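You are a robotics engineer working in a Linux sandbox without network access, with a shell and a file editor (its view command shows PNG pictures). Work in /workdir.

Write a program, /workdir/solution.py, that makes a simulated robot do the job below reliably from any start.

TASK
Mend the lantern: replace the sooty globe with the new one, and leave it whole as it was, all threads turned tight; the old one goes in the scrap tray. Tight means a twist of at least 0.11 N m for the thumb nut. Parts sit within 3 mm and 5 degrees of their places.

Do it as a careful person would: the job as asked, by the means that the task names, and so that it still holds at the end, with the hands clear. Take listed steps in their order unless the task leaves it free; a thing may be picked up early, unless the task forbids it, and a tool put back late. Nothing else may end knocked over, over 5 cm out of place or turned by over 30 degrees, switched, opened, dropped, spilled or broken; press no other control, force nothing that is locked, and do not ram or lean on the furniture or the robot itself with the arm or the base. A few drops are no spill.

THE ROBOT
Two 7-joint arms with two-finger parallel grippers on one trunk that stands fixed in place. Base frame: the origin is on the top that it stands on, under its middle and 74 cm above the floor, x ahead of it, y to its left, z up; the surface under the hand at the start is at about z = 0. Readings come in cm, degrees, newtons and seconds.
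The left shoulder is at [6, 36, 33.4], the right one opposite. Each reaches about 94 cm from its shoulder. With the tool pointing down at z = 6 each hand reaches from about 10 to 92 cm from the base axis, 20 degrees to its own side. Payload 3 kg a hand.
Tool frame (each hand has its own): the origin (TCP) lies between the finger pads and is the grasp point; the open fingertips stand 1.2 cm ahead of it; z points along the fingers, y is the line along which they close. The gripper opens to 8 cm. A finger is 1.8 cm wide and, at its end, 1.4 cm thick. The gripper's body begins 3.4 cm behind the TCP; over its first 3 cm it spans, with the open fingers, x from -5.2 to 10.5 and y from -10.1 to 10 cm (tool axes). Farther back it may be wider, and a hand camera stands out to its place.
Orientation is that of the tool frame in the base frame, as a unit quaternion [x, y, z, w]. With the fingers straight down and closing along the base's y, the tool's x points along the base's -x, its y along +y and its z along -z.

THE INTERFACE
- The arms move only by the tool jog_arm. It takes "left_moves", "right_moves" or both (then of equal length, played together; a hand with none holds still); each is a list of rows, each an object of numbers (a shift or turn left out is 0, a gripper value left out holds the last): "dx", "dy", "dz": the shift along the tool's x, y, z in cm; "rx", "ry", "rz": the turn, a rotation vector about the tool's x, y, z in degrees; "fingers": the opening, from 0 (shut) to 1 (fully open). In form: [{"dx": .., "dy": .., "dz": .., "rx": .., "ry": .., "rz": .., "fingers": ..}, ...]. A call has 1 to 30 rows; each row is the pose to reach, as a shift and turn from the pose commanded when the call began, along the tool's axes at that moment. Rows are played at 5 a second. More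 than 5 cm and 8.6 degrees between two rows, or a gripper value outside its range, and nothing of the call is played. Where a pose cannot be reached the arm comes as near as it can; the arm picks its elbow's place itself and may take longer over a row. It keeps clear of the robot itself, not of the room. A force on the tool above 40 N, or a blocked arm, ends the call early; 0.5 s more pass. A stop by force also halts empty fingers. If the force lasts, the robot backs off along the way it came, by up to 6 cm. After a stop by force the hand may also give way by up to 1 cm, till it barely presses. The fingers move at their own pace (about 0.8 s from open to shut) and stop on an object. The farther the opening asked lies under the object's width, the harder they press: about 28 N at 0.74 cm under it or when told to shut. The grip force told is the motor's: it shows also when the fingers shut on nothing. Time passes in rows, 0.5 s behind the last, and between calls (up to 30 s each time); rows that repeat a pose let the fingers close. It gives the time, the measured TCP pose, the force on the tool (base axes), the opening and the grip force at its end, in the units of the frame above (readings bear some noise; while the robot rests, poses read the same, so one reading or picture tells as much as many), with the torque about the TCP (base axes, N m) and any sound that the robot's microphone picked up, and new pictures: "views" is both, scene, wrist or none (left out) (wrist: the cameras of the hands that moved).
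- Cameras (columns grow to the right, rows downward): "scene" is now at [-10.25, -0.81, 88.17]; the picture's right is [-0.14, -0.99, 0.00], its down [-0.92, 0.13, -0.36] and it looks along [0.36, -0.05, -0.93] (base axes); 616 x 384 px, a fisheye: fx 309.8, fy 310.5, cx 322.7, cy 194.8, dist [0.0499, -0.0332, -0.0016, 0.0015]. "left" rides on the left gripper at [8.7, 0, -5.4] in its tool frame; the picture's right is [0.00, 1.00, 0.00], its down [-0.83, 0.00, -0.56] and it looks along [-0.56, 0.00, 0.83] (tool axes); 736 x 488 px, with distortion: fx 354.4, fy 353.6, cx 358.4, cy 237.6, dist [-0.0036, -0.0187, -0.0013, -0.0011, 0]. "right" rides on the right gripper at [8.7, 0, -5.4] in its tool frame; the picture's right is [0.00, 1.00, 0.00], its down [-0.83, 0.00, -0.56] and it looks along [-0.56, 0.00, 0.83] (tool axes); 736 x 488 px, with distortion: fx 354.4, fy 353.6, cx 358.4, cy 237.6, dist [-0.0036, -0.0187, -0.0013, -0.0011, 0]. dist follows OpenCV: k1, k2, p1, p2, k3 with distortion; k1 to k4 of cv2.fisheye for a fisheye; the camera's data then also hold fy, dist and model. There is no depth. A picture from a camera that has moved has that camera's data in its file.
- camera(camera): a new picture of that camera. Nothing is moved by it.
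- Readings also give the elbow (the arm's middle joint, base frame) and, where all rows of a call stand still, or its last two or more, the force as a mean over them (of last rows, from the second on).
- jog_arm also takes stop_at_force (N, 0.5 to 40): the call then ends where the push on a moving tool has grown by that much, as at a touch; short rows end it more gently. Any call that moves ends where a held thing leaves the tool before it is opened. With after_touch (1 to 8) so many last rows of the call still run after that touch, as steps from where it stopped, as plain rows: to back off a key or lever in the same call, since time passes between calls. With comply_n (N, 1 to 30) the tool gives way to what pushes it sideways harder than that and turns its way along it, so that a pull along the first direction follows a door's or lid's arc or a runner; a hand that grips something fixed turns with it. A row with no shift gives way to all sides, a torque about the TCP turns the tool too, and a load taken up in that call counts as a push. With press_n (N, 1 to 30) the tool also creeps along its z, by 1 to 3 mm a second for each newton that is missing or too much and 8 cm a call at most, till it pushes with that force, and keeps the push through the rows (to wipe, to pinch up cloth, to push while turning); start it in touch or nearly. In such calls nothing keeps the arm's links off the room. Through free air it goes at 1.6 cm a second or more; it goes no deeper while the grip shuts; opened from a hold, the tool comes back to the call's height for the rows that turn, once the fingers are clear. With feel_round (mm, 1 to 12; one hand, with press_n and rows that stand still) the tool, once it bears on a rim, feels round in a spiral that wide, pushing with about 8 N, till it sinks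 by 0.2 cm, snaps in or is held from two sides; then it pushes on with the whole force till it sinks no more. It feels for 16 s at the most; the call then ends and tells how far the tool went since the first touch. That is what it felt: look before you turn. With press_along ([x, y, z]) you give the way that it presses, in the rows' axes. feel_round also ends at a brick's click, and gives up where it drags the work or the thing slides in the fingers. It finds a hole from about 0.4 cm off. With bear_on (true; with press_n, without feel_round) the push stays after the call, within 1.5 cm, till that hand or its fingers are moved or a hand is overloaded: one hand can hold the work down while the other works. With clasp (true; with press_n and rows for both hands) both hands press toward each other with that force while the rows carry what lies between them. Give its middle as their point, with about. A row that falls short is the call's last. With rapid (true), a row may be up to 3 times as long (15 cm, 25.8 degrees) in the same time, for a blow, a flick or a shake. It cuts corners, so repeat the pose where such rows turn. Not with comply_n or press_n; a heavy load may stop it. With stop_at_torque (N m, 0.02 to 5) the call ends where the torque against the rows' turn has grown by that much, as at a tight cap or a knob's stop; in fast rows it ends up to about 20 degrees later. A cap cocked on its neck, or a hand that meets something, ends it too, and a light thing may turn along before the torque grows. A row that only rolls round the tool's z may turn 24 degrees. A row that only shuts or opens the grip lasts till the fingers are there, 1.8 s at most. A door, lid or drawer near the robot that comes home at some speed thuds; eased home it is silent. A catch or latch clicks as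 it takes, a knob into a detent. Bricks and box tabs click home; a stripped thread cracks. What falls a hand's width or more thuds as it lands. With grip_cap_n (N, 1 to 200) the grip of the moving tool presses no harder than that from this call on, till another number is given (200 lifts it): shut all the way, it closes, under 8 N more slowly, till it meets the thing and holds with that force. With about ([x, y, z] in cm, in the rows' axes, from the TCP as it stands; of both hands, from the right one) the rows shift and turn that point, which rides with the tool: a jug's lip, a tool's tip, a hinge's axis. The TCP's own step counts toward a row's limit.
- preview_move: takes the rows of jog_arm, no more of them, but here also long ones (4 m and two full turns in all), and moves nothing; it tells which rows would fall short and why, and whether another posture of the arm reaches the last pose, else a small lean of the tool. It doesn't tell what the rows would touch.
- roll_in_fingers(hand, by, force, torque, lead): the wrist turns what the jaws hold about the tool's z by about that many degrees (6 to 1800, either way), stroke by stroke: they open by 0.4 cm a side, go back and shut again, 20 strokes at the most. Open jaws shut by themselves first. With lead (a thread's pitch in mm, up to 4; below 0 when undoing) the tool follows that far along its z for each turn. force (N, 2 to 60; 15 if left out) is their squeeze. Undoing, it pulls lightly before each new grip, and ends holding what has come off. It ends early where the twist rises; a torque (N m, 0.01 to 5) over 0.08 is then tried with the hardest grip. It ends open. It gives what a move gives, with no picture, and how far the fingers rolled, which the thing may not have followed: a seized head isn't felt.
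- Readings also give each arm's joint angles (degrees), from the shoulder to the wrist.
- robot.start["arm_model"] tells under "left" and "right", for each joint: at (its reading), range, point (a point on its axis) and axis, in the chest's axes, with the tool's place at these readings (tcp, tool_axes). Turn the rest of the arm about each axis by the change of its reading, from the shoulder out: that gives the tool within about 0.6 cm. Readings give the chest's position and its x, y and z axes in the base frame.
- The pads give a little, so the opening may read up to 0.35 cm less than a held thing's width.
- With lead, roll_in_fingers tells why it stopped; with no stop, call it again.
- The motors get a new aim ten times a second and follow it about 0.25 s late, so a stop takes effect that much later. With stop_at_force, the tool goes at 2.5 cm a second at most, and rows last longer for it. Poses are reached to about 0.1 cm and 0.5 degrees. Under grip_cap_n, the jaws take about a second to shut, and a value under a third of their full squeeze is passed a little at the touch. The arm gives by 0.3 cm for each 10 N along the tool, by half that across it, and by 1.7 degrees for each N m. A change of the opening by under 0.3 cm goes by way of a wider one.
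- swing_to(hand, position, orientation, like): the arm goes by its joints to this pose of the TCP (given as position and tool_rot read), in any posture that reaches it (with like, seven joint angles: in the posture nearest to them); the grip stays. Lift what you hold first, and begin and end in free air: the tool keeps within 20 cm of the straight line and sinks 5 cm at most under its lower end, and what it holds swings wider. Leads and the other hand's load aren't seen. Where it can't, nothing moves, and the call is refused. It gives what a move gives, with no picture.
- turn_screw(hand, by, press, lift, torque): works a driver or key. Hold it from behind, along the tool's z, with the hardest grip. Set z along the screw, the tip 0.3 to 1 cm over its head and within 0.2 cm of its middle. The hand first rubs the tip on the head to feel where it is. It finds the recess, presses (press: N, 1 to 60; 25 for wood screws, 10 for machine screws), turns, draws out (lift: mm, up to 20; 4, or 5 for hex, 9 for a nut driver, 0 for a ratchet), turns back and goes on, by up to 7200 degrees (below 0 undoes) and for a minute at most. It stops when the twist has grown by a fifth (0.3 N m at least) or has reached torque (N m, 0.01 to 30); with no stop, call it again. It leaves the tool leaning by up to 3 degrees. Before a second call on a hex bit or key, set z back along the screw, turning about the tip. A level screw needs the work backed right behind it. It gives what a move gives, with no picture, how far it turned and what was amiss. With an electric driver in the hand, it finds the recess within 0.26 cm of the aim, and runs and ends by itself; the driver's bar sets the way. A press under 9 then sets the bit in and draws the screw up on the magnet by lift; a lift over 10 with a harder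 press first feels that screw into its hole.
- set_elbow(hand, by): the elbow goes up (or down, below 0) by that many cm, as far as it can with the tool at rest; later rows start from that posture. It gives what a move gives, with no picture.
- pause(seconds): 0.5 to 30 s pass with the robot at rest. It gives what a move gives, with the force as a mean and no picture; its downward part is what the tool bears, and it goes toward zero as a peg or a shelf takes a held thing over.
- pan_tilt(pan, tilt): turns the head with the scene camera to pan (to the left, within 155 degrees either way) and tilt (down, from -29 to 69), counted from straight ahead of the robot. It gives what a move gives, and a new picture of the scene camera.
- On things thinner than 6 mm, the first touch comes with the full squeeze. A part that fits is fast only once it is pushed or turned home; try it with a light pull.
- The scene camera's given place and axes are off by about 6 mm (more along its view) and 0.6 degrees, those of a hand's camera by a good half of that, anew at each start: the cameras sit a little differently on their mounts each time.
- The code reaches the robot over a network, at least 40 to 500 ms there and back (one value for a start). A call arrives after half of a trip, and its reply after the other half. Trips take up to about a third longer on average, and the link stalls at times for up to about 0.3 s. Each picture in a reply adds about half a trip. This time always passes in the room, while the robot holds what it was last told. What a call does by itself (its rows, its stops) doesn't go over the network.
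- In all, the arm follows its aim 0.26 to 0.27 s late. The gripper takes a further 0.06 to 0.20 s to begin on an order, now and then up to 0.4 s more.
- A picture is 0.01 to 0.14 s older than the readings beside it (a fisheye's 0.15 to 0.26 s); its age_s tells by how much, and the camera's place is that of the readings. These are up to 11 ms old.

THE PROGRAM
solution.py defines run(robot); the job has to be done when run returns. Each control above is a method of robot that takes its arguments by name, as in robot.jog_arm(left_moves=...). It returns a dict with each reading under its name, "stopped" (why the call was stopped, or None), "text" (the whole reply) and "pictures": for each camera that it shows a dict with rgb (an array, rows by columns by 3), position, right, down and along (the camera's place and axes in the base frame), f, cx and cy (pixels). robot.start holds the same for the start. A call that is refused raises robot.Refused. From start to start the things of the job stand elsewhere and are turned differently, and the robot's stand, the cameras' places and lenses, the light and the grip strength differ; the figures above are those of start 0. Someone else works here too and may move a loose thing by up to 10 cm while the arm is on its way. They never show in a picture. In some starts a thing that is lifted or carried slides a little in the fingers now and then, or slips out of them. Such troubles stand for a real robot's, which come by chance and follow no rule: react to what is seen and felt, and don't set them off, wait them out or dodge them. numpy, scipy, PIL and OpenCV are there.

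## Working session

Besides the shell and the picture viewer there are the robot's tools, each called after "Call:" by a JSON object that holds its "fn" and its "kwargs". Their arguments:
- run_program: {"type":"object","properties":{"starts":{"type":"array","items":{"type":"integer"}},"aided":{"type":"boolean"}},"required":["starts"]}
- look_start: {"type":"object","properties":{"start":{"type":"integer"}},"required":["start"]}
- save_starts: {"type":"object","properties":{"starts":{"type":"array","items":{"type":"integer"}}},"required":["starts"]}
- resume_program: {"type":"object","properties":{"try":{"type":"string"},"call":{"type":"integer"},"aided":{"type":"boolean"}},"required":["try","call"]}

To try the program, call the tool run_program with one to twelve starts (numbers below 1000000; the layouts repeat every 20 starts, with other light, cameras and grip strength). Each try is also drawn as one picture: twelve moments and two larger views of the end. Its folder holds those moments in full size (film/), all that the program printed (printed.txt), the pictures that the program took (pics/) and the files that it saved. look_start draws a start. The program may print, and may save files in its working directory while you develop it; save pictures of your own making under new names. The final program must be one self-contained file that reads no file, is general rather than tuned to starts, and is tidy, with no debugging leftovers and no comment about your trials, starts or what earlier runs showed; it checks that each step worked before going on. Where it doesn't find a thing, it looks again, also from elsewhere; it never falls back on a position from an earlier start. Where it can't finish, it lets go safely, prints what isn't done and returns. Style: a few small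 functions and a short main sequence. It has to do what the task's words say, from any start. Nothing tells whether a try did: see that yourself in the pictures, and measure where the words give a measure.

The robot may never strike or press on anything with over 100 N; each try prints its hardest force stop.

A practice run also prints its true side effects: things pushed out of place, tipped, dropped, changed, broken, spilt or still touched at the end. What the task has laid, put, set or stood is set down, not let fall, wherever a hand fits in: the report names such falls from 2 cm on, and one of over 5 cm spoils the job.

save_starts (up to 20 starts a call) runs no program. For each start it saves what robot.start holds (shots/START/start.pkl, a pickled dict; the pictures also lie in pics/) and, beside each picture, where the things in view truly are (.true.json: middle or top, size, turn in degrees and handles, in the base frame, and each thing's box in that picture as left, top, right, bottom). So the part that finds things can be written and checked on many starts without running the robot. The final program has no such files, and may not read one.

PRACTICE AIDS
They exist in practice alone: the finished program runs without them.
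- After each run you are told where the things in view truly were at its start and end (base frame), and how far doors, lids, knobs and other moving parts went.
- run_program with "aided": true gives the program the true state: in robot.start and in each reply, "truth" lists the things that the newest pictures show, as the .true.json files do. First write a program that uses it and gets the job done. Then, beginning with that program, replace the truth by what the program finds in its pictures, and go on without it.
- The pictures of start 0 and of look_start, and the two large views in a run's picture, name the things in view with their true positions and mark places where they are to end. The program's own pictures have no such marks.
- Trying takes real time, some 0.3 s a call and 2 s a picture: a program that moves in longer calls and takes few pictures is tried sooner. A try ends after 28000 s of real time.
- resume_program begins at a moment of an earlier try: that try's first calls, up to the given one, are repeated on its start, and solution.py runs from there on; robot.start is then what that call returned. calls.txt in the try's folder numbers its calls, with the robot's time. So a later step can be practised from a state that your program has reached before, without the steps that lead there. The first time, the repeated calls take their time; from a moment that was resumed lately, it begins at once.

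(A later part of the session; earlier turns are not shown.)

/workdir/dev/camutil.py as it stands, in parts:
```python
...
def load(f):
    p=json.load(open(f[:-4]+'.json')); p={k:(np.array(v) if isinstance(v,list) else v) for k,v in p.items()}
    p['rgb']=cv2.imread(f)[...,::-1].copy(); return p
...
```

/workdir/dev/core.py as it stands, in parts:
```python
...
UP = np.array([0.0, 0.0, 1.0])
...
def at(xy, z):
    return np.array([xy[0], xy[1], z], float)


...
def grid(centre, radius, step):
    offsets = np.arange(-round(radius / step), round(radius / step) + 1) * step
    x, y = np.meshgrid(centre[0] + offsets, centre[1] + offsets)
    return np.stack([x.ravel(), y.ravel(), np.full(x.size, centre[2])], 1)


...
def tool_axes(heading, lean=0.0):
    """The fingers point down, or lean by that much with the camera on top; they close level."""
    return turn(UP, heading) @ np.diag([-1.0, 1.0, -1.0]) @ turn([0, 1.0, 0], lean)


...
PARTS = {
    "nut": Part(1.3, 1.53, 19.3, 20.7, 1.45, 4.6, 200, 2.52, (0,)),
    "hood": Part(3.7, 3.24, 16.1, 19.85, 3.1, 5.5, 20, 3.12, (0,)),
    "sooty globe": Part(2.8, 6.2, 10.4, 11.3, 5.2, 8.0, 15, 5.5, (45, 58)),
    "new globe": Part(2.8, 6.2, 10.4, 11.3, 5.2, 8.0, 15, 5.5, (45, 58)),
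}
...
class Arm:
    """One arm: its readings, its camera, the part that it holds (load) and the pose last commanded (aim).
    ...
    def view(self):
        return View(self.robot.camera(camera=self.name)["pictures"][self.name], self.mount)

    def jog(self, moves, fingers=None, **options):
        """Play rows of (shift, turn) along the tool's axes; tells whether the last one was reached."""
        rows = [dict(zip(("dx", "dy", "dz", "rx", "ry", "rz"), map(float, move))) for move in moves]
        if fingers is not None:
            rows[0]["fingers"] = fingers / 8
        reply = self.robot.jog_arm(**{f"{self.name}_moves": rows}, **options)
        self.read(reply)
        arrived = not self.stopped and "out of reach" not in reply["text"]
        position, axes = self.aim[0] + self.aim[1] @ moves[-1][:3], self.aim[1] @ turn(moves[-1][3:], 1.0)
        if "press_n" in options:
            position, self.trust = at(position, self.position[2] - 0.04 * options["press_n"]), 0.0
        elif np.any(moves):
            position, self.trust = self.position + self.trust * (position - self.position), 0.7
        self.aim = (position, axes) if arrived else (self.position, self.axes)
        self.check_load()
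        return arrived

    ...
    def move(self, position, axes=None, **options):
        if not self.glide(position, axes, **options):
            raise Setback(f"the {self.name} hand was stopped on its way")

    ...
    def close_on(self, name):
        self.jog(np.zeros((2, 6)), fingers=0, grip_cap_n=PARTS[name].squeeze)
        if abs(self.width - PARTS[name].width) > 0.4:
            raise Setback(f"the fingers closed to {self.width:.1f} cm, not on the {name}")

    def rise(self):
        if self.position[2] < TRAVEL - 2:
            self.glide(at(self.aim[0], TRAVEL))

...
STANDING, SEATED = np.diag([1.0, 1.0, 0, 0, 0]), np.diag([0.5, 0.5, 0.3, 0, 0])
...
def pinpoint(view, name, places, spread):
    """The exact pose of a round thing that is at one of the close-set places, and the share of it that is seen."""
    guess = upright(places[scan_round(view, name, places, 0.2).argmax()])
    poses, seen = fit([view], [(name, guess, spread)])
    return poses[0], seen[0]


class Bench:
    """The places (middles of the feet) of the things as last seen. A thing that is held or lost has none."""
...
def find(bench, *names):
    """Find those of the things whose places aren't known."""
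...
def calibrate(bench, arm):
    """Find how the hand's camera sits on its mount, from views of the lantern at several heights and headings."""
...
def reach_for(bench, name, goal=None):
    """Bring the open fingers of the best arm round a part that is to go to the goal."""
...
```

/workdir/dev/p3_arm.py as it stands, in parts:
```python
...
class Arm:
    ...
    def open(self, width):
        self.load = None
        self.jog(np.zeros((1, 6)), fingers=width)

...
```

```bash
cd /workdir; python3 - <<'EOF'
import pickle,json,numpy as np
for s in (14,0,5):
    L=pickle.load(open(f'runs/012_start{s}/log.pkl','rb')); print('start',s)
    last=None
    for v in L['views'][13:]:
        t=v['truth'].get('gas lantern'); n=v['truth'].get('thumb nut')
        if t and n and n['centre'][2]>19 and n['centre'][2]<21:
            cur=(t['centre'][:2], t['yaw'], n['centre'][2], n['yaw'], (n['yaw']-t['yaw']+180)%360-180)
            if cur!=last: print('  ',v['id'],v['call'],cur)
            last=cur
    print({k:x for k,x in n.items()})
EOF
grep "screw_tight" runs/012_start0/printed.txt | grep "roll<screw" | cut -c1-130 | tail -45
```

```text
start 14
   13 41 ([37.4, 0.6], -124.0, 20.1, -124.0, 0.0)
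   15 54 ([37.5, 0.7], -121.0, 20.1, 162.0, -77.0)
   16 61 ([37.7, 0.7], -119.0, 20.2, 91.0, -150.0)
   17 67 ([37.8, 0.9], -117.0, 20.3, 13.0, 130.0)
   18 73 ([37.8, 0.9], -116.0, 20.4, -58.0, 58.0)
   19 79 ([37.9, 0.9], -116.0, 20.4, -136.0, -20.0)
   20 85 ([37.9, 1.0], -116.0, 20.5, 152.0, -92.0)
   21 91 ([37.9, 1.0], -116.0, 20.6, 74.0, -170.0)
   22 97 ([38.0, 0.9], -115.0, 20.6, 3.0, 118.0)
   23 103 ([38.0, 0.9], -115.0, 20.6, -76.0, 39.0)
   62 284 ([38.0, 0.9], -115.0, 20.6, 62.0, 177.0)
   66 304 ([38.0, 1.1], -117.0, 20.6, 144.0, -99.0)
   67 310 ([38.0, 1.2], -118.0, 20.5, -146.0, -28.0)
   68 316 ([38.0, 1.3], -119.0, 20.4, -65.0, 54.0)
   69 322 ([38.1, 1.3], -119.0, 20.3, 6.0, 125.0)
   70 328 ([38.1, 1.3], -119.0, 20.3, 85.0, -156.0)
   71 334 ([38.1, 1.3], -119.0, 20.2, 156.0, -85.0)
   72 340 ([38.2, 1.5], -122.0, 20.1, -124.0, -2.0)
   73 359 ([38.3, 1.8], -125.0, 20.1, 113.0, -122.0)
   76 385 ([38.4, 2.0], -126.0, 20.1, 62.0, -172.0)
   79 411 ([38.5, 2.2], -130.0, 20.0, 27.0, 157.0)
   82 437 ([38.6, 2.4], -130.0, 20.0, -3.0, 127.0)
   85 463 ([38.7, 2.6], -137.0, 20.0, -28.0, 109.0)
   88 481 ([38.9, 2.8], -139.0, 20.0, -32.0, 107.0)
{'name': 'thumb nut', 'centre': [38.9, 2.8, 20.0], 'size': [2.6, 2.6, 1.5], 'yaw': -32.0, 'tilt': 0, 'foot_top_z': [19.3, 20.8]}
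start 0
   13 43 ([25.0, 5.0], -98.0, 20.1, -98.0, 0.0)
   16 58 ([25.2, 5.2], -94.0, 20.1, 178.0, -88.0)
   17 64 ([25.2, 5.2], -93.0, 20.2, 104.0, -163.0)
   18 70 ([25.2, 5.2], -93.0, 20.3, 28.0, 121.0)
   19 76 ([25.3, 5.2], -93.0, 20.4, -45.0, 48.0)
   20 82 ([25.4, 5.2], -92.0, 20.4, -124.0, -32.0)
   21 88 ([25.4, 5.2], -92.0, 20.5, 162.0, -106.0)
   22 94 ([25.4, 5.2], -92.0, 20.6, 86.0, 178.0)
   23 100 ([25.4, 5.2], -92.0, 20.6, 12.0, 104.0)
   62 287 ([25.4, 5.1], -92.0, 20.6, 149.0, -119.0)
   66 307 ([25.4, 5.2], -92.0, 20.6, -138.0, -46.0)
   67 313 ([25.4, 5.2], -92.0, 20.5, -65.0, 27.0)
   68 319 ([25.4, 5.2], -92.0, 20.4, 9.0, 101.0)
   69 325 ([25.4, 5.2], -92.0, 20.3, 83.0, 175.0)
   70 331 ([25.4, 5.2], -92.0, 20.3, 159.0, -109.0)
   71 337 ([25.4, 5.2], -92.0, 20.2, -127.0, -35.0)
   72 344 ([25.4, 5.2], -92.0, 20.1, -54.0, 38.0)
   73 362 ([25.4, 5.4], -92.0, 20.1, -91.0, 1.0)
   76 388 ([25.4, 5.6], -95.0, 20.0, 106.0, -159.0)
   79 414 ([25.5, 5.8], -98.0, 20.0, 84.0, -178.0)
   82 430 ([25.7, 6.1], -100.0, 20.0, 80.0, -180.0)
{'name': 'thumb nut', 'centre': [25.7, 6.1, 20.0], 'size': [2.6, 2.6, 1.5], 'yaw': 80.0, 'tilt': 0, 'foot_top_z': [19.3, 20.8]}
start 5
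   13 59 ([22.0, 22.5], -108.0, 20.3, -109.0, -1.0)
   14 65 ([22.0, 22.5], -108.0, 20.4, 161.0, -91.0)
   15 71 ([22.0, 22.5], -107.0, 20.5, 73.0, -180.0)
   16 77 ([22.1, 22.7], -105.0, 20.6, -17.0, 88.0)
   17 83 ([22.2, 22.8], -104.0, 20.6, -107.0, -3.0)
   18 89 ([22.2, 22.8], -104.0, 20.6, 163.0, -93.0)
   54 261 ([22.2, 22.8], -104.0, 20.6, -30.0, 74.0)
   58 281 ([22.2, 22.8], -104.0, 20.6, 58.0, 162.0)
   59 288 ([22.2, 22.9], -104.0, 20.5, 139.0, -117.0)
   60 295 ([22.2, 22.9], -104.0, 20.4, -149.0, -45.0)
   61 302 ([22.1, 22.9], -104.0, 20.3, -67.0, 37.0)
   62 309 ([22.1, 22.9], -104.0, 20.3, 5.0, 109.0)
   63 316 ([22.1, 22.9], -105.0, 20.2, 84.0, -171.0)
   64 335 ([22.0, 23.3], -108.0, 20.1, -137.0, -29.0)
   67 350 ([22.0, 23.3], -108.0, 20.1, 54.0, 162.0)
   68 368 ([21.9, 23.5], -108.0, 20.1, 12.0, 120.0)
   71 389 ([22.0, 23.7], -111.0, 20.0, -75.0, 36.0)
{'name': 'thumb nut', 'centre': [22.0, 23.7, 20.0], 'size': [2.6, 2.6, 1.5], 'yaw': -75.0, 'tilt': 0, 'foot_top_z': [19.3, 20.8]}
304  506.6 r roll<screw_tight         p[25.38  5.16 21.22] F[-1.5 -3.4 10.6] Mz0.03 w2.48 q7 97 
310  519.0 r roll<screw_tight         p[25.38  5.18 21.05] F[-1.2 -2.7 12.4] Mz0.02 w2.55 q7 97 
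316  531.7 r roll<screw_tight         p[25.37  5.15 21.01] F[-0.6 -0.9  8.6] Mz0.03 w2.48 q7 97 
322  544.0 r roll<screw_tight         p[25.4   5.14 20.92] F[ 1.  -1.2  9.2] Mz0.0 w2.49 q7 97 
328  557.2 r roll<screw_tight         p[25.36  5.21 20.93] F[-1.  -1.4  8.6] Mz0.0 w2.45 q7 97 
334  570.5 r roll<screw_tight         p[25.35  5.23 20.84] F[-0.5 -0.8  7.6] Mz0.0 w2.51 q7 97 
340  583.2 r roll<screw_tight         p[25.41  5.22 20.76] F[ 0.1 -4.6 10.8] Mz-0.01 w2.48 q7 84 
341  585.3 r roll<screw_tight         p[25.39  5.24 20.75] F[ 0.8 -6.2 15.5] Mz-0.03 w2.48 q7 99 
347  594.5 r roll<screw_tight         p[25.37  5.21 20.54] F[-0.4 -1.8  0.8] Mz0.0 w2.51 q7 -184 stopped in row 6 (right hand): th
348  597.2 r roll<screw_tight         p[25.37  5.27 20.53] F[-4.1 -2.8 16.4] Mz0.06 w2.51 q7 -180 
349  599.9 r roll<screw_tight         p[25.37  5.28 20.53] F[-1.4 -3.5 13.9] Mz0.02 w2.51 q7 -176 
350  602.5 r roll<screw_tight         p[25.37  5.32 20.53] F[-2.2 -4.2 14.1] Mz0.04 w2.51 q7 -172 
351  605.1 r roll<screw_tight         p[25.37  5.38 20.51] F[-2.4 -3.9 14. ] Mz0.07 w2.51 q7 -168 
352  607.8 r roll<screw_tight         p[25.37  5.39 20.5 ] F[-2.9 -0.5 15.4] Mz0.08 w2.51 q7 -164 
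353  610.4 r roll<screw_tight         p[25.37  5.39 20.5 ] F[-1.9  0.3 14.9] Mz0.11 w2.51 q7 -160 
354  613.0 r roll<screw_tight         p[25.37  5.39 20.5 ] F[-1.4 -1.  15.2] Mz0.1 w2.51 q7 -156 
355  615.7 r roll<screw_tight         p[25.37  5.4  20.5 ] F[-2.7 -0.6 15. ] Mz0.11 w2.51 q7 -152 
373  645.9 r roll<screw_tight         p[25.39  5.49 20.56] F[ 0.6 -0.8  1.6] Mz-0.01 w2.49 q7 -57 stopped in row 27 (right hand): 
374  648.5 r roll<screw_tight         p[25.35  5.63 20.55] F[-3.3 -3.5 16.6] Mz0.03 w2.49 q7 -53 
375  651.1 r roll<screw_tight         p[25.36  5.64 20.54] F[-2.5 -1.3 13.5] Mz0.02 w2.48 q7 -49 
376  653.8 r roll<screw_tight         p[25.37  5.65 20.54] F[-3.2 -2.5 16.9] Mz0.07 w2.48 q7 -45 
377  656.4 r roll<screw_tight         p[25.38  5.64 20.54] F[-2.3 -0.1 16. ] Mz0.08 w2.48 q7 -42 
378  659.2 r roll<screw_tight         p[25.39  5.64 20.54] F[-2.8  0.4 15.9] Mz0.06 w2.48 q7 -37 
379  661.9 r roll<screw_tight         p[25.43  5.62 20.52] F[-1.6 -3.9 16.5] Mz0.1 w2.46 q7 -33 
380  664.5 r roll<screw_tight         p[25.45  5.63 20.52] F[-1.   0.5 15.6] Mz0.08 w2.49 q7 -30 
381  667.2 r roll<screw_tight         p[25.46  5.62 20.52] F[-2.1  0.  15.8] Mz0.14 w2.49 q7 -25 
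399  690.3 r roll<screw_tight         p[25.5   5.68 20.53] F[ 0.1 -0.9  0.4] Mz0.04 w2.52 q7 -186 stopped in row 5 (right hand): t
400  692.9 r roll<screw_tight         p[25.5   5.84 20.53] F[-1.8 -2.8 13.9] Mz0.1 w2.52 q7 -182 
401  695.6 r roll<screw_tight         p[25.5   5.85 20.53] F[-2.2 -0.1 14.7] Mz0.1 w2.52 q7 -179 
402  698.2 r roll<screw_tight         p[25.51  5.85 20.53] F[-1.7  0.3 15.3] Mz0.11 w2.51 q7 -174 
403  700.9 r roll<screw_tight         p[25.53  5.87 20.53] F[-1.4 -0.2 15.4] Mz0.08 w2.52 q7 -170 
404  703.5 r roll<screw_tight         p[25.54  5.86 20.53] F[-3.2  0.8 15.4] Mz0.12 w2.49 q7 -166 
405  706.2 r roll<screw_tight         p[25.54  5.86 20.53] F[-2.7  0.9 15.3] Mz0.06 w2.49 q7 -163 
406  708.8 r roll<screw_tight         p[25.58  5.86 20.53] F[ 0.4  0.3 15.2] Mz0.11 w2.46 q7 -159 
407  711.5 r roll<screw_tight         p[25.58  5.87 20.53] F[-0.3 -1.9 14.6] Mz0.14 w2.46 q7 -154 
425  736.1 r roll<screw_tight         p[25.61  5.89 20.52] F[-1.2 -0.8  0.7] Mz0.05 w2.48 q7 -187 stopped in row 5 (right hand): t
426  738.7 r roll<screw_tight         p[25.7   6.07 20.52] F[-1.9  0.1 13.9] Mz0.13 w2.47 q7 -183 
427  741.4 r roll<screw_tight         p[25.74  6.09 20.52] F[-0.4 -0.3 16.9] Mz0.26 w2.47 q7 -179 
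```

```bash
cd /workdir; cat > dev/x1.py <<'EOF'

def _exp(robot):
    st = dict(_pk.load(open('/workdir/shots/14/start.pkl', 'rb'))) if 'arm_model' not in robot.start else {}
    print('keys', list(robot.start))
    st.update(robot.start); robot.start = st
    arm = Arm(robot, 'right'); arm.mount = np.array([-0.11, -0.04, 0.57, 0.54, 0.19, 0.31])
    def truth():
        v = arm.view(); T = v.picture['truth']; l, n = T['gas lantern'], T['thumb nut']
        print('     TRUTH', l['centre'], l['yaw'], 'hood', T['hood']['yaw'], 'nut', n['centre'], n['yaw'], 'rel', (n['yaw'] - l['yaw'] + 180) % 360 - 180)
        return v
    def mz(n=4):
        r = [robot._r.pause(seconds=0.5) for _ in range(n)]
        m = [x['right_moment'][2] for x in r]
        print('     Mz', m, 'mean %.3f' % np.mean(m), 'Fz', [x['right_force'][2] for x in r], 'z', r[-1]['right_position'][2]); return np.mean(m)
    pose, seen = pinpoint(truth(), 'nut', grid((38.3, 1.5, 19.34), 0.6, 0.1), SEATED)
    heading = np.degrees(np.arctan2(-arm.aim[1][1, 0], -arm.aim[1][0, 0]))
    arm.move(pose[:3] + UP * 1.7, tool_axes(heading)); arm.move(pose[:3] + UP * 1.7)
    arm.close_on('nut'); arm.trust = 1
    z = lambda dz, rz, n=1: arm.jog(np.outer(np.minimum(np.arange(1, n + 2) / n, 1), [0, 0, dz, 0, 0, rz]))
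    z(0.3, 0); mz(2); z(0.3, 0); mz(2)
    for k in range(8):
        z(0, 20, 3); 
        if mz(3) > 0.06: break
    truth()
    for k in range(30):
        z(0, 4, 2); m = mz()
        if k % 3 == 2: truth()
        if m > 0.26 or arm.joints[6] > 95: break
    truth(); mz(8)
    for k in range(16):
        z(0, -4, 2); m = mz()
        if k % 3 == 2: truth()
    z(-0.6, 0, 2); mz(2); arm.open(5)
_run = _exp
EOF
cat dev/core.py dev/tail.py dev/x1.py | sed 's/position, self.trust = self.position + self.trust \* (position - self.position), 0.7/pass/' > solution.py; sed -n 335,342p runs/012_start14/calls.txt
```

```text
335 589.6 s jog_arm
336 591.1 s jog_arm
337 595.9 s jog_arm
338 597.4 s jog_arm
339 601.1 s jog_arm
340 601.3 s camera
341 602.6 s jog_arm
342 603.9 s jog_arm
```

Call:
{"fn": "resume_program", "kwargs": {"try": "012_start14", "call": 339, "aided": true}}

```text
start 14: the program crashed; ended at 619 s after 4 calls; force stops 0; side effects: lantern body is still touched; picture: runs/013_start14/film.png
truly, at the start (base frame, cm): gas lantern middle [37.4, 0.6, 10.4], turned -124.0 degrees; new globe middle [25.9, 23.5, 3.1], turned -93.0 degrees; hood middle [37.4, 0.6, 17.7], turned -124.0 degrees; thumb nut middle [37.4, 0.6, 20.1], turned -124.0 degrees; sooty globe middle [37.4, 0.6, 13.5], turned -124.0 degrees; scrap tray top [20.2, -23.0, 0.4], turned -128.0 degrees; leaflet middle [60.3, -25.3, 13.3], turned -102.0 degrees
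truly, at the end (base frame, cm): gas lantern middle [38.9, 1.6, 10.4], turned 166.0 degrees; new globe middle [39.0, 1.6, 13.5], turned -167.0 degrees; hood middle [39.0, 1.6, 17.7], turned 171.0 degrees; thumb nut middle [46.7, -21.4, 0.8], turned -38.0 degrees; sooty globe middle [19.9, -22.9, 3.5], turned -117.0 degrees; scrap tray top [20.2, -23.0, 0.4], turned -128.0 degrees; leaflet middle [60.3, -25.3, 13.3], turned -102.0 degrees; scrap tray middle [20.2, -23.0, 1.5], turned -128.0 degrees
keys ['stopped', 'text', 'clock', 'left_position', 'left_tool_rot', 'left_force', 'left_moment', 'left_width', 'left_grasp_force', 'left_joint angles', 'left_elbow', 'right_position', 'right_tool_rot', 'right_force', 'right_moment', 'right_width', 'right_grasp_force', 'right_joint angles', 'right_elbow', "right joints allow a turn about the tool's z of", 'chest position', 'chest axes', 'head pan, tilt', 'truth', 'pictures', 'arm_model']
     TRUTH [38.5, 1.6, 10.4] 165.0 hood 171.0 nut [46.7, -21.4, 0.8] -38.0 rel 157.0
        fit _exp v[0] nut [38.91  1.14 19.45  0.    0.  ] seen 0.05 err [-7.79 22.54 19.4 ] tilt 180 yaw -38.0
  2  615.9 r _exp<_run_code           p[39.    1.13 21.18] F[-0.3 -0.7  0. ] Mz0.0 w4.23 q7 -203 
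  3  617.2 r _exp<_run_code           p[39.    1.12 21.16] F[ 0.5  0.7 -0.2] Mz0.0 w4.23 q7 -203 
  4  618.7 r close_on<_exp            p[38.97  1.09 21.11] F[-1.3  0.4 -0.4] Mz-0.02 w0.54 q7 -203 
END clock 618.7 calls 4 views 1 cpu 1.237181433
Traceback (most recent call last):
  File "solution.py", line 1004, in run
    try: _run(_Robot(robot))
         ~~~~^^^^^^^^^^^^^^^
  File "solution.py", line 1024, in _exp
    arm.close_on('nut'); arm.trust = 1
    ~~~~~~~~~~~~^^^^^^^
  File "solution.py", line 397, in close_on
    raise Setback(f"the fingers closed to {self.width:.1f} cm, not on the {name}")
<run_path>.Setback: the fingers closed to 0.5 cm, not on the nut
```

```bash
cd /workdir; cat > dev/x1.py <<'EOF'

def _exp(robot):
    bench = Bench(robot); find(bench)
    bench.place.update({name: at(bench.place["lantern"], PARTS[name].seat) for name in ("sooty globe", "hood", "nut")})
    arm = bench.arms[1]; calibrate(bench, arm)
    PARTS['nut'] = PARTS['nut']._replace(grip=1.7)
    arm = reach_for(bench, 'nut')
    def truth():
        v = arm.view(); T = v.picture['truth']; l, n = T['gas lantern'], T['thumb nut']
        print('     TRUTH', l['centre'], l['yaw'], 'hood', T['hood']['yaw'], 'nut', n['centre'], n['yaw'], 'rel', (n['yaw'] - l['yaw'] + 180) % 360 - 180)
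        return v
    def mz(n=4):
        r = [robot._r.pause(seconds=0.5) for _ in range(n)]
        m = [x['right_moment'][2] for x in r]
        print('     Mz', m, 'mean %.3f' % np.mean(m), 'Fz', [x['right_force'][2] for x in r], 'z', r[-1]['right_position'][2]); return np.mean(m)
    def z(dz, rz, n=1):
        arm.trust = 1; arm.jog(np.outer(np.minimum(np.arange(1, n + 2) / n, 1), [0, 0, dz, 0, 0, rz]))
    arm.close_on('nut'); mz(); print([robot._r.pause(seconds=3)['right_moment'][2] for _ in range(5)])
    z(0.3, 0); mz(2); z(0.3, 0); mz(2); truth()
    for k in range(15):
        z(0, -3, 2); m = mz()
        if k % 3 == 2: truth()
    z(0, -60, 5); mz(); truth(); z(0, 50, 5); mz(); truth()
    for k in range(30):
        z(0, 3, 2); m = mz()
        if k % 3 == 2: truth()
        if m > 0.26: break
    truth(); mz(8)
    for k in range(15):
        z(0, -3, 2); m = mz()
        if k % 3 == 2: truth()
    z(-0.6, 0, 2); mz(2); arm.open(5); arm.rise()
_run = _exp
EOF
cat dev/core.py dev/tail.py dev/x1.py > solution.py
```

```text
(no output)
```

Call:
{"fn": "run_program", "kwargs": {"starts": [14], "aided": true}}

```text
start 14: the program ran to its end; ended at 478 s after 390 calls; force stops 0; side effects: none; picture: runs/014_start14/film.png
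truly, at the start (base frame, cm): gas lantern middle [37.4, 0.6, 10.4], turned -124.0 degrees; new globe middle [25.9, 23.5, 3.1], turned -93.0 degrees; hood middle [37.4, 0.6, 17.7], turned -124.0 degrees; thumb nut middle [37.4, 0.6, 20.1], turned -124.0 degrees; sooty globe middle [37.4, 0.6, 13.5], turned -124.0 degrees; scrap tray top [20.2, -23.0, 0.4], turned -128.0 degrees; leaflet middle [60.3, -25.3, 13.3], turned -102.0 degrees
truly, at the end (base frame, cm): gas lantern middle [37.4, 0.7, 10.4], turned -162.0 degrees; new globe middle [25.9, 23.5, 3.1], turned -93.0 degrees; hood middle [37.5, 0.7, 17.7], turned -162.0 degrees; thumb nut middle [37.4, 0.7, 20.1], turned -126.0 degrees; sooty globe middle [37.5, 0.7, 13.5], turned -162.0 degrees; scrap tray top [20.2, -23.0, 0.4], turned -128.0 degrees; leaflet middle [60.3, -25.3, 13.3], turned -102.0 degrees
_exp                   p[37.55  0.77 20.82] F[-0.2  0.6  7.7] Mz-0.16 w2.46 q7 -23 
     Mz [-0.13, -0.07, -0.03, -0.06] mean -0.073 Fz [7.9, 8.5, 7.9, 8.5] z 20.82
     TRUTH [37.5, 0.7, 10.4] -163.0 hood -163.0 nut [37.5, 0.7, 20.1] -154.0 rel 9.0
105  415.5 r z<_exp                   p[37.5   0.78 20.83] F[0.6 1.3 8.3] Mz-0.08 w2.46 q7 -26 
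     Mz [-0.12, -0.1, -0.08, -0.02] mean -0.080 Fz [7.3, 6.8, 8.3, 8.1] z 20.83
106  421.5 r z<_exp                   p[37.49  0.78 20.83] F[ 0.  -0.1  8.5] Mz-0.05 w2.47 q7 -29 
     Mz [-0.09, -0.06, -0.09, -0.11] mean -0.087 Fz [8.1, 8.3, 9.1, 8.7] z 20.83
107  427.5 r z<_exp                   p[37.47  0.74 20.83] F[0.3 2.6 8. ] Mz-0.06 w2.47 q7 -32 
     Mz [-0.1, -0.09, -0.05, -0.07] mean -0.077 Fz [7.8, 8.0, 8.2, 8.4] z 20.82
     TRUTH [37.5, 0.7, 10.4] -162.0 hood -162.0 nut [37.5, 0.7, 20.1] -144.0 rel 18.0
109  433.9 r z<_exp                   p[37.48  0.77 20.82] F[0.8 1.1 9.1] Mz-0.04 w2.46 q7 -35 
     Mz [-0.05, -0.07, -0.06, -0.04] mean -0.055 Fz [8.8, 8.9, 7.4, 9.0] z 20.82
110  440.0 r z<_exp                   p[37.48  0.76 20.82] F[0.  1.4 8.2] Mz-0.08 w2.47 q7 -38 
     Mz [-0.06, -0.06, 0.0, -0.01] mean -0.033 Fz [8.7, 8.3, 8.3, 9.2] z 20.82
111  446.0 r z<_exp                   p[37.48  0.76 20.82] F[-1.9 -0.2  8.9] Mz-0.02 w2.47 q7 -41 
     Mz [-0.04, -0.02, 0.01, -0.01] mean -0.015 Fz [8.4, 8.8, 9.2, 9.0] z 20.82
     TRUTH [37.5, 0.7, 10.4] -162.0 hood -161.0 nut [37.5, 0.7, 20.1] -135.0 rel 27.0
113  452.4 r z<_exp                   p[37.49  0.75 20.82] F[0.8 0.9 8.7] Mz-0.01 w2.46 q7 -44 
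     Mz [-0.01, -0.01, -0.03, -0.05] mean -0.025 Fz [7.4, 7.9, 8.2, 8.0] z 20.82
114  458.4 r z<_exp                   p[37.48  0.75 20.82] F[-0.1  0.1  8.4] Mz0.0 w2.46 q7 -47 
     Mz [-0.02, -0.03, 0.01, -0.02] mean -0.015 Fz [8.4, 8.9, 8.8, 7.6] z 20.82
115  464.5 r z<_exp                   p[37.48  0.74 20.82] F[1.3 1.7 8.9] Mz-0.03 w2.46 q7 -50 
     Mz [-0.03, 0.01, 0.02, 0.04] mean 0.010 Fz [8.4, 8.6, 8.3, 7.9] z 20.82
     TRUTH [37.5, 0.7, 10.4] -162.0 hood -161.0 nut [37.5, 0.7, 20.1] -125.0 rel 37.0
117  471.6 r z<_exp                   p[37.41  0.68 21.07] F[-1.   0.   0.7] Mz0.02 w2.46 q7 -50 
     Mz [0.01, -0.04] mean -0.015 Fz [0.8, 0.6] z 21.06
118  476.1 r open<_exp                p[37.45  0.72 21.03] F[-0.6 -0.4 -0.4] Mz-0.02 w4.95 q7 -50 
119  477.9 r rise<_exp                p[37.71  0.69 36.06] F[ 0.  -0.1  0.4] Mz0.01 w4.95 q7 -51 
END clock 477.9 calls 119 views 32 cpu 9.812544119
```

```bash
cd /workdir; sed -n '/close_on/,$p' runs/014_start14/printed.txt | cut -c1-140 | awk '/ r z<_exp/{printf "%s %s %s q7=%s |", $5,$6,$7,$NF; next} {print}' | cut -c1-200
```

```text
 28   47.6 r close_on<_exp            p[37.38  0.62 21.03] F[-0.8 -0.7 -0.3] Mz0.01 w2.54 q7 -40 
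     Mz [0.0, 0.03, -0.02, -0.01] mean -0.000 Fz [-0.8, -0.1, 0.0, -0.2] z 21.03
[0.04, 0.01, 0.02, 0.02, -0.02]
p[37.45 0.64 21.04] q7=-40 |     Mz [-0.01, -0.03] mean -0.020 Fz [4.9, 4.3] z 21.04
p[37.49 0.69 21.05] q7=-40 |     Mz [0.03, 0.02] mean 0.025 Fz [12.9, 13.2] z 21.04
     TRUTH [37.5, 0.7, 10.4] -124.0 hood -124.0 nut [37.5, 0.7, 20.1] -124.0 rel 0.0
p[37.44 0.66 20.91] q7=-43 |     Mz [0.0, 0.07, -0.01, 0.0] mean 0.015 Fz [10.0, 9.6, 10.0, 10.0] z 20.91
p[37.44 0.69 20.84] q7=-46 |     Mz [-0.03, 0.03, 0.07, 0.09] mean 0.040 Fz [9.4, 8.7, 8.0, 8.1] z 20.84
p[37.45 0.73 20.83] q7=-49 |     Mz [0.0, 0.01, 0.01, 0.02] mean 0.010 Fz [9.3, 8.6, 8.3, 9.6] z 20.83
     TRUTH [37.5, 0.7, 10.4] -124.0 hood -124.0 nut [37.5, 0.7, 20.1] -124.0 rel 0.0
p[37.53 0.74 20.84] q7=-52 |     Mz [-0.11, -0.1, -0.09, -0.05] mean -0.088 Fz [9.0, 7.5, 8.7, 8.6] z 20.84
p[37.51 0.76 20.84] q7=-55 |     Mz [-0.08, -0.06, -0.03, -0.02] mean -0.048 Fz [7.9, 8.8, 8.6, 8.6] z 20.84
p[37.53 0.74 20.84] q7=-58 |     Mz [-0.07, -0.04, -0.04, -0.06] mean -0.053 Fz [9.2, 9.0, 9.2, 9.0] z 20.84
     TRUTH [37.6, 0.7, 10.4] -121.0 hood -121.0 nut [37.6, 0.7, 20.1] -118.0 rel 3.0
p[37.52 0.73 20.84] q7=-60 |     Mz [-0.1, -0.03, -0.09, -0.02] mean -0.060 Fz [8.7, 7.4, 9.0, 8.2] z 20.84
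p[37.51 0.72 20.84] q7=-64 |     Mz [-0.1, -0.07, -0.06, -0.06] mean -0.073 Fz [8.2, 7.4, 7.8, 8.2] z 20.84
p[37.5 0.72 20.84] q7=-66 |     Mz [-0.04, -0.07, -0.05, -0.05] mean -0.053 Fz [7.8, 8.4, 8.4, 8.5] z 20.84
     TRUTH [37.5, 0.7, 10.4] -121.0 hood -120.0 nut [37.5, 0.7, 20.1] -110.0 rel 11.0
p[37.49 0.71 20.84] q7=-70 |     Mz [-0.06, -0.05, -0.07, -0.07] mean -0.062 Fz [8.4, 7.7, 8.5, 9.0] z 20.84
p[37.49 0.71 20.84] q7=-73 |     Mz [-0.09, -0.08, -0.01, -0.08] mean -0.065 Fz [8.8, 8.3, 9.9, 9.0] z 20.84
p[37.49 0.7 20.84] q7=-76 |     Mz [-0.08, -0.04, -0.03, -0.03] mean -0.045 Fz [8.7, 8.7, 8.3, 8.6] z 20.84
     TRUTH [37.5, 0.6, 10.4] -120.0 hood -120.0 nut [37.5, 0.6, 20.1] -101.0 rel 19.0
p[37.49 0.7 20.84] q7=-79 |     Mz [-0.04, -0.06, -0.07, -0.04] mean -0.053 Fz [7.9, 8.5, 8.7, 7.8] z 20.84
p[37.52 0.72 20.85] q7=-82 |     Mz [-0.02, 0.02, -0.02, 0.0] mean -0.005 Fz [9.1, 8.8, 8.5, 9.7] z 20.84
p[37.51 0.71 20.84] q7=-85 |     Mz [-0.01, -0.01, 0.04, 0.0] mean 0.005 Fz [6.5, 7.7, 7.0, 6.4] z 20.84
     TRUTH [37.6, 0.7, 10.4] -120.0 hood -120.0 nut [37.5, 0.7, 20.1] -91.0 rel 29.0
p[37.49 0.67 20.85] q7=-145 |     Mz [0.0, 0.02, -0.03, 0.01] mean 0.000 Fz [8.9, 10.4, 8.6, 9.2] z 20.85
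     TRUTH [37.6, 0.7, 10.4] -120.0 hood -120.0 nut [37.6, 0.7, 20.1] -32.0 rel 88.0
p[37.51 0.71 20.83] q7=-95 |     Mz [0.02, 0.02, 0.0, 0.01] mean 0.013 Fz [9.5, 8.6, 9.4, 8.2] z 20.83
     TRUTH [37.6, 0.7, 10.4] -120.0 hood -120.0 nut [37.6, 0.7, 20.1] -81.0 rel 39.0
p[37.52 0.71 20.83] q7=-92 |     Mz [0.0, -0.01, -0.03, 0.01] mean -0.007 Fz [7.4, 9.0, 9.0, 8.1] z 20.83
p[37.52 0.71 20.83] q7=-89 |     Mz [-0.02, 0.01, 0.0, 0.01] mean 0.000 Fz [7.8, 8.4, 8.7, 8.4] z 20.83
p[37.52 0.71 20.83] q7=-86 |     Mz [-0.02, 0.0, -0.02, -0.02] mean -0.015 Fz [8.2, 9.0, 8.7, 8.1] z 20.83
     TRUTH [37.6, 0.7, 10.4] -120.0 hood -120.0 nut [37.6, 0.7, 20.1] -90.0 rel 30.0
p[37.51 0.7 20.83] q7=-83 |     Mz [0.03, 0.03, 0.01, 0.03] mean 0.025 Fz [5.2, 7.7, 4.6, 5.3] z 20.83
p[37.51 0.7 20.83] q7=-80 |     Mz [0.04, 0.05, 0.02, 0.02] mean 0.033 Fz [7.9, 5.5, 4.9, 4.9] z 20.83
p[37.51 0.7 20.83] q7=-77 |     Mz [-0.01, 0.02, -0.01, 0.05] mean 0.013 Fz [7.2, 8.0, 8.3, 7.4] z 20.83
     TRUTH [37.6, 0.7, 10.4] -120.0 hood -120.0 nut [37.6, 0.6, 20.1] -100.0 rel 20.0
p[37.51 0.69 20.83] q7=-74 |     Mz [-0.01, 0.01, -0.07, -0.04] mean -0.028 Fz [8.6, 8.2, 8.4, 7.8] z 20.83
p[37.52 0.69 20.83] q7=-71 |     Mz [0.12, 0.04, 0.04, 0.04] mean 0.060 Fz [7.5, 8.6, 7.7, 8.6] z 20.83
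p[37.52 0.69 20.83] q7=-69 |     Mz [0.08, 0.07, 0.07, 0.04] mean 0.065 Fz [9.1, 8.0, 8.8, 7.8] z 20.83
     TRUTH [37.6, 0.6, 10.4] -120.0 hood -120.0 nut [37.6, 0.6, 20.1] -108.0 rel 12.0
p[37.53 0.66 20.83] q7=-65 |     Mz [0.08, 0.1, 0.05, 0.04] mean 0.067 Fz [8.5, 6.9, 8.3, 8.4] z 20.83
p[37.52 0.66 20.83] q7=-63 |     Mz [0.08, 0.05, 0.01, 0.02] mean 0.040 Fz [8.0, 8.8, 8.0, 8.2] z 20.83
p[37.51 0.65 20.83] q7=-60 |     Mz [0.1, 0.04, 0.04, 0.03] mean 0.053 Fz [8.4, 8.5, 7.6, 7.6] z 20.83
     TRUTH [37.5, 0.6, 10.4] -122.0 hood -122.0 nut [37.5, 0.6, 20.1] -116.0 rel 6.0
p[37.49 0.66 20.82] q7=-56 |     Mz [0.1, 0.12, 0.04, 0.08] mean 0.085 Fz [8.3, 9.3, 8.5, 9.2] z 20.82
p[37.48 0.63 20.82] q7=-54 |     Mz [0.08, 0.08, 0.1, 0.06] mean 0.080 Fz [8.3, 7.9, 9.3, 8.6] z 20.82
p[37.47 0.63 20.82] q7=-51 |     Mz [0.08, 0.03, 0.04, 0.06] mean 0.052 Fz [8.1, 8.4, 7.8, 8.1] z 20.83
     TRUTH [37.5, 0.6, 10.4] -124.0 hood -124.0 nut [37.5, 0.6, 20.1] -124.0 rel 0.0
p[37.47 0.68 20.82] q7=-47 |     Mz [0.14, 0.11, 0.13, 0.09] mean 0.117 Fz [9.0, 8.3, 9.0, 9.2] z 20.82
p[37.52 0.66 20.82] q7=-44 |     Mz [0.04, 0.08, 0.07, 0.04] mean 0.058 Fz [8.1, 7.3, 7.5, 8.6] z 20.82
p[37.46 0.69 20.82] q7=-41 |     Mz [0.15, 0.04, 0.01, 0.03] mean 0.058 Fz [8.6, 6.0, 6.1, 6.8] z 20.82
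     TRUTH [37.5, 0.6, 10.4] -133.0 hood -133.0 nut [37.5, 0.6, 20.1] -133.0 rel 0.0
p[37.52 0.66 20.82] q7=-39 |     Mz [0.03, 0.09, 0.11, 0.09] mean 0.080 Fz [8.9, 8.7, 9.3, 9.0] z 20.82
p[37.48 0.68 20.82] q7=-35 |     Mz [0.14, 0.08, 0.09, 0.12] mean 0.108 Fz [11.1, 11.9, 11.0, 12.0] z 20.82
p[37.52 0.68 20.82] q7=-32 |     Mz [0.16, 0.14, 0.09, 0.06] mean 0.113 Fz [8.4, 8.8, 8.7, 9.1] z 20.82
     TRUTH [37.5, 0.6, 10.4] -141.0 hood -141.0 nut [37.5, 0.6, 20.1] -141.0 rel 0.0
p[37.49 0.67 20.82] q7=-30 |     Mz [0.11, 0.05, 0.09, 0.05] mean 0.075 Fz [8.3, 8.6, 8.1, 8.7] z 20.82
p[37.46 0.73 20.83] q7=-27 |     Mz [0.21, 0.22, 0.11, 0.12] mean 0.165 Fz [8.2, 7.9, 8.7, 7.9] z 20.83
p[37.51 0.75 20.83] q7=-23 |     Mz [0.06, 0.12, 0.07, 0.13] mean 0.095 Fz [7.4, 8.0, 7.8, 7.9] z 20.83
     TRUTH [37.5, 0.7, 10.4] -150.0 hood -150.0 nut [37.5, 0.7, 20.1] -150.0 rel 0.0
p[37.55 0.76 20.82] q7=-21 |     Mz [0.2, 0.17, 0.13, 0.12] mean 0.155 Fz [8.6, 9.4, 7.9, 7.7] z 20.82
p[37.53 0.72 20.82] q7=-18 |     Mz [0.21, 0.21, 0.18, 0.11] mean 0.177 Fz [9.0, 7.2, 7.9, 8.2] z 20.82
p[37.51 0.66 20.8 q7=-14 |     Mz [0.14, 0.12, 0.12, 0.14] mean 0.130 Fz [5.5, 5.8, 6.7, 6.1] z 20.8
     TRUTH [37.5, 0.6, 10.4] -158.0 hood -158.0 nut [37.5, 0.6, 20.1] -158.0 rel 0.0
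p[37.55 0.76 20.81] q7=-12 |     Mz [0.14, 0.14, 0.14, 0.13] mean 0.138 Fz [7.3, 8.2, 7.9, 7.9] z 20.81
p[37.52 0.69 20.82] q7=-8 |     Mz [0.12, 0.11, 0.13, 0.15] mean 0.128 Fz [6.5, 6.3, 6.2, 5.5] z 20.82
p[37.55 0.74 20.82] q7=-6 |     Mz [0.2, 0.18, 0.22, 0.22] mean 0.205 Fz [8.7, 8.1, 8.9, 8.5] z 20.83
     TRUTH [37.5, 0.7, 10.4] -167.0 hood -167.0 nut [37.5, 0.7, 20.1] -167.0 rel 0.0
     TRUTH [37.5, 0.7, 10.4] -167.0 hood -167.0 nut [37.5, 0.7, 20.1] -167.0 rel 0.0
     Mz [0.16, 0.17, 0.14, 0.15, 0.13, 0.2, 0.12, 0.12] mean 0.149 Fz [8.6, 8.3, 8.5, 7.9, 8.8, 8.5, 8.0, 8.7] z 20.83
p[37.53 0.7 20.84] q7=-8 |     Mz [-0.06, -0.06, -0.03, -0.04] mean -0.048 Fz [6.0, 5.8, 5.2, 6.5] z 20.84
p[37.61 0.71 20.84] q7=-10 |     Mz [-0.09, -0.08, -0.15, -0.07] mean -0.097 Fz [9.1, 9.0, 7.4, 9.4] z 20.84
p[37.63 0.75 20.83] q7=-14 |     Mz [-0.13, -0.11, -0.05, -0.03] mean -0.080 Fz [7.9, 8.6, 8.4, 8.0] z 20.83
     TRUTH [37.6, 0.7, 10.4] -164.0 hood -164.0 nut [37.6, 0.7, 20.1] -162.0 rel 2.0
p[37.63 0.74 20.83] q7=-17 |     Mz [-0.2, -0.11, -0.05, -0.08] mean -0.110 Fz [9.2, 8.0, 8.4, 8.2] z 20.83
p[37.57 0.78 20.82] q7=-20 |     Mz [-0.08, -0.05, -0.02, -0.04] mean -0.048 Fz [8.4, 7.1, 7.4, 8.1] z 20.82
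p[37.55 0.77 20.82] q7=-23 |     Mz [-0.13, -0.07, -0.03, -0.06] mean -0.073 Fz [7.9, 8.5, 7.9, 8.5] z 20.82
     TRUTH [37.5, 0.7, 10.4] -163.0 hood -163.0 nut [37.5, 0.7, 20.1] -154.0 rel 9.0
p[37.5 0.78 20.83] q7=-26 |     Mz [-0.12, -0.1, -0.08, -0.02] mean -0.080 Fz [7.3, 6.8, 8.3, 8.1] z 20.83
p[37.49 0.78 20.83] q7=-29 |     Mz [-0.09, -0.06, -0.09, -0.11] mean -0.087 Fz [8.1, 8.3, 9.1, 8.7] z 20.83
p[37.47 0.74 20.83] q7=-32 |     Mz [-0.1, -0.09, -0.05, -0.07] mean -0.077 Fz [7.8, 8.0, 8.2, 8.4] z 20.82
     TRUTH [37.5, 0.7, 10.4] -162.0 hood -162.0 nut [37.5, 0.7, 20.1] -144.0 rel 18.0
p[37.48 0.77 20.82] q7=-35 |     Mz [-0.05, -0.07, -0.06, -0.04] mean -0.055 Fz [8.8, 8.9, 7.4, 9.0] z 20.82
p[37.48 0.76 20.82] q7=-38 |     Mz [-0.06, -0.06, 0.0, -0.01] mean -0.033 Fz [8.7, 8.3, 8.3, 9.2] z 20.82
p[37.48 0.76 20.82] q7=-41 |     Mz [-0.04, -0.02, 0.01, -0.01] mean -0.015 Fz [8.4, 8.8, 9.2, 9.0] z 20.82
     TRUTH [37.5, 0.7, 10.4] -162.0 hood -161.0 nut [37.5, 0.7, 20.1] -135.0 rel 27.0
p[37.49 0.75 20.82] q7=-44 |     Mz [-0.01, -0.01, -0.03, -0.05] mean -0.025 Fz [7.4, 7.9, 8.2, 8.0] z 20.82
p[37.48 0.75 20.82] q7=-47 |     Mz [-0.02, -0.03, 0.01, -0.02] mean -0.015 Fz [8.4, 8.9, 8.8, 7.6] z 20.82
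p[37.48 0.74 20.82] q7=-50 |     Mz [-0.03, 0.01, 0.02, 0.04] mean 0.010 Fz [8.4, 8.6, 8.3, 7.9] z 20.82
     TRUTH [37.5, 0.7, 10.4] -162.0 hood -161.0 nut [37.5, 0.7, 20.1] -125.0 rel 37.0
p[37.41 0.68 21.07] q7=-50 |     Mz [0.01, -0.04] mean -0.015 Fz [0.8, 0.6] z 21.06
118  476.1 r open<_exp                p[37.45  0.72 21.03] F[-0.6 -0.4 -0.4] Mz-0.02 w4.95 q7 -50 
119  477.9 r rise<_exp                p[37.71  0.69 36.06] F[ 0.  -0.1  0.4] Mz0.01 w4.95 q7 -51 
END clock 477.9 calls 119 views 32 cpu 9.812544119
```

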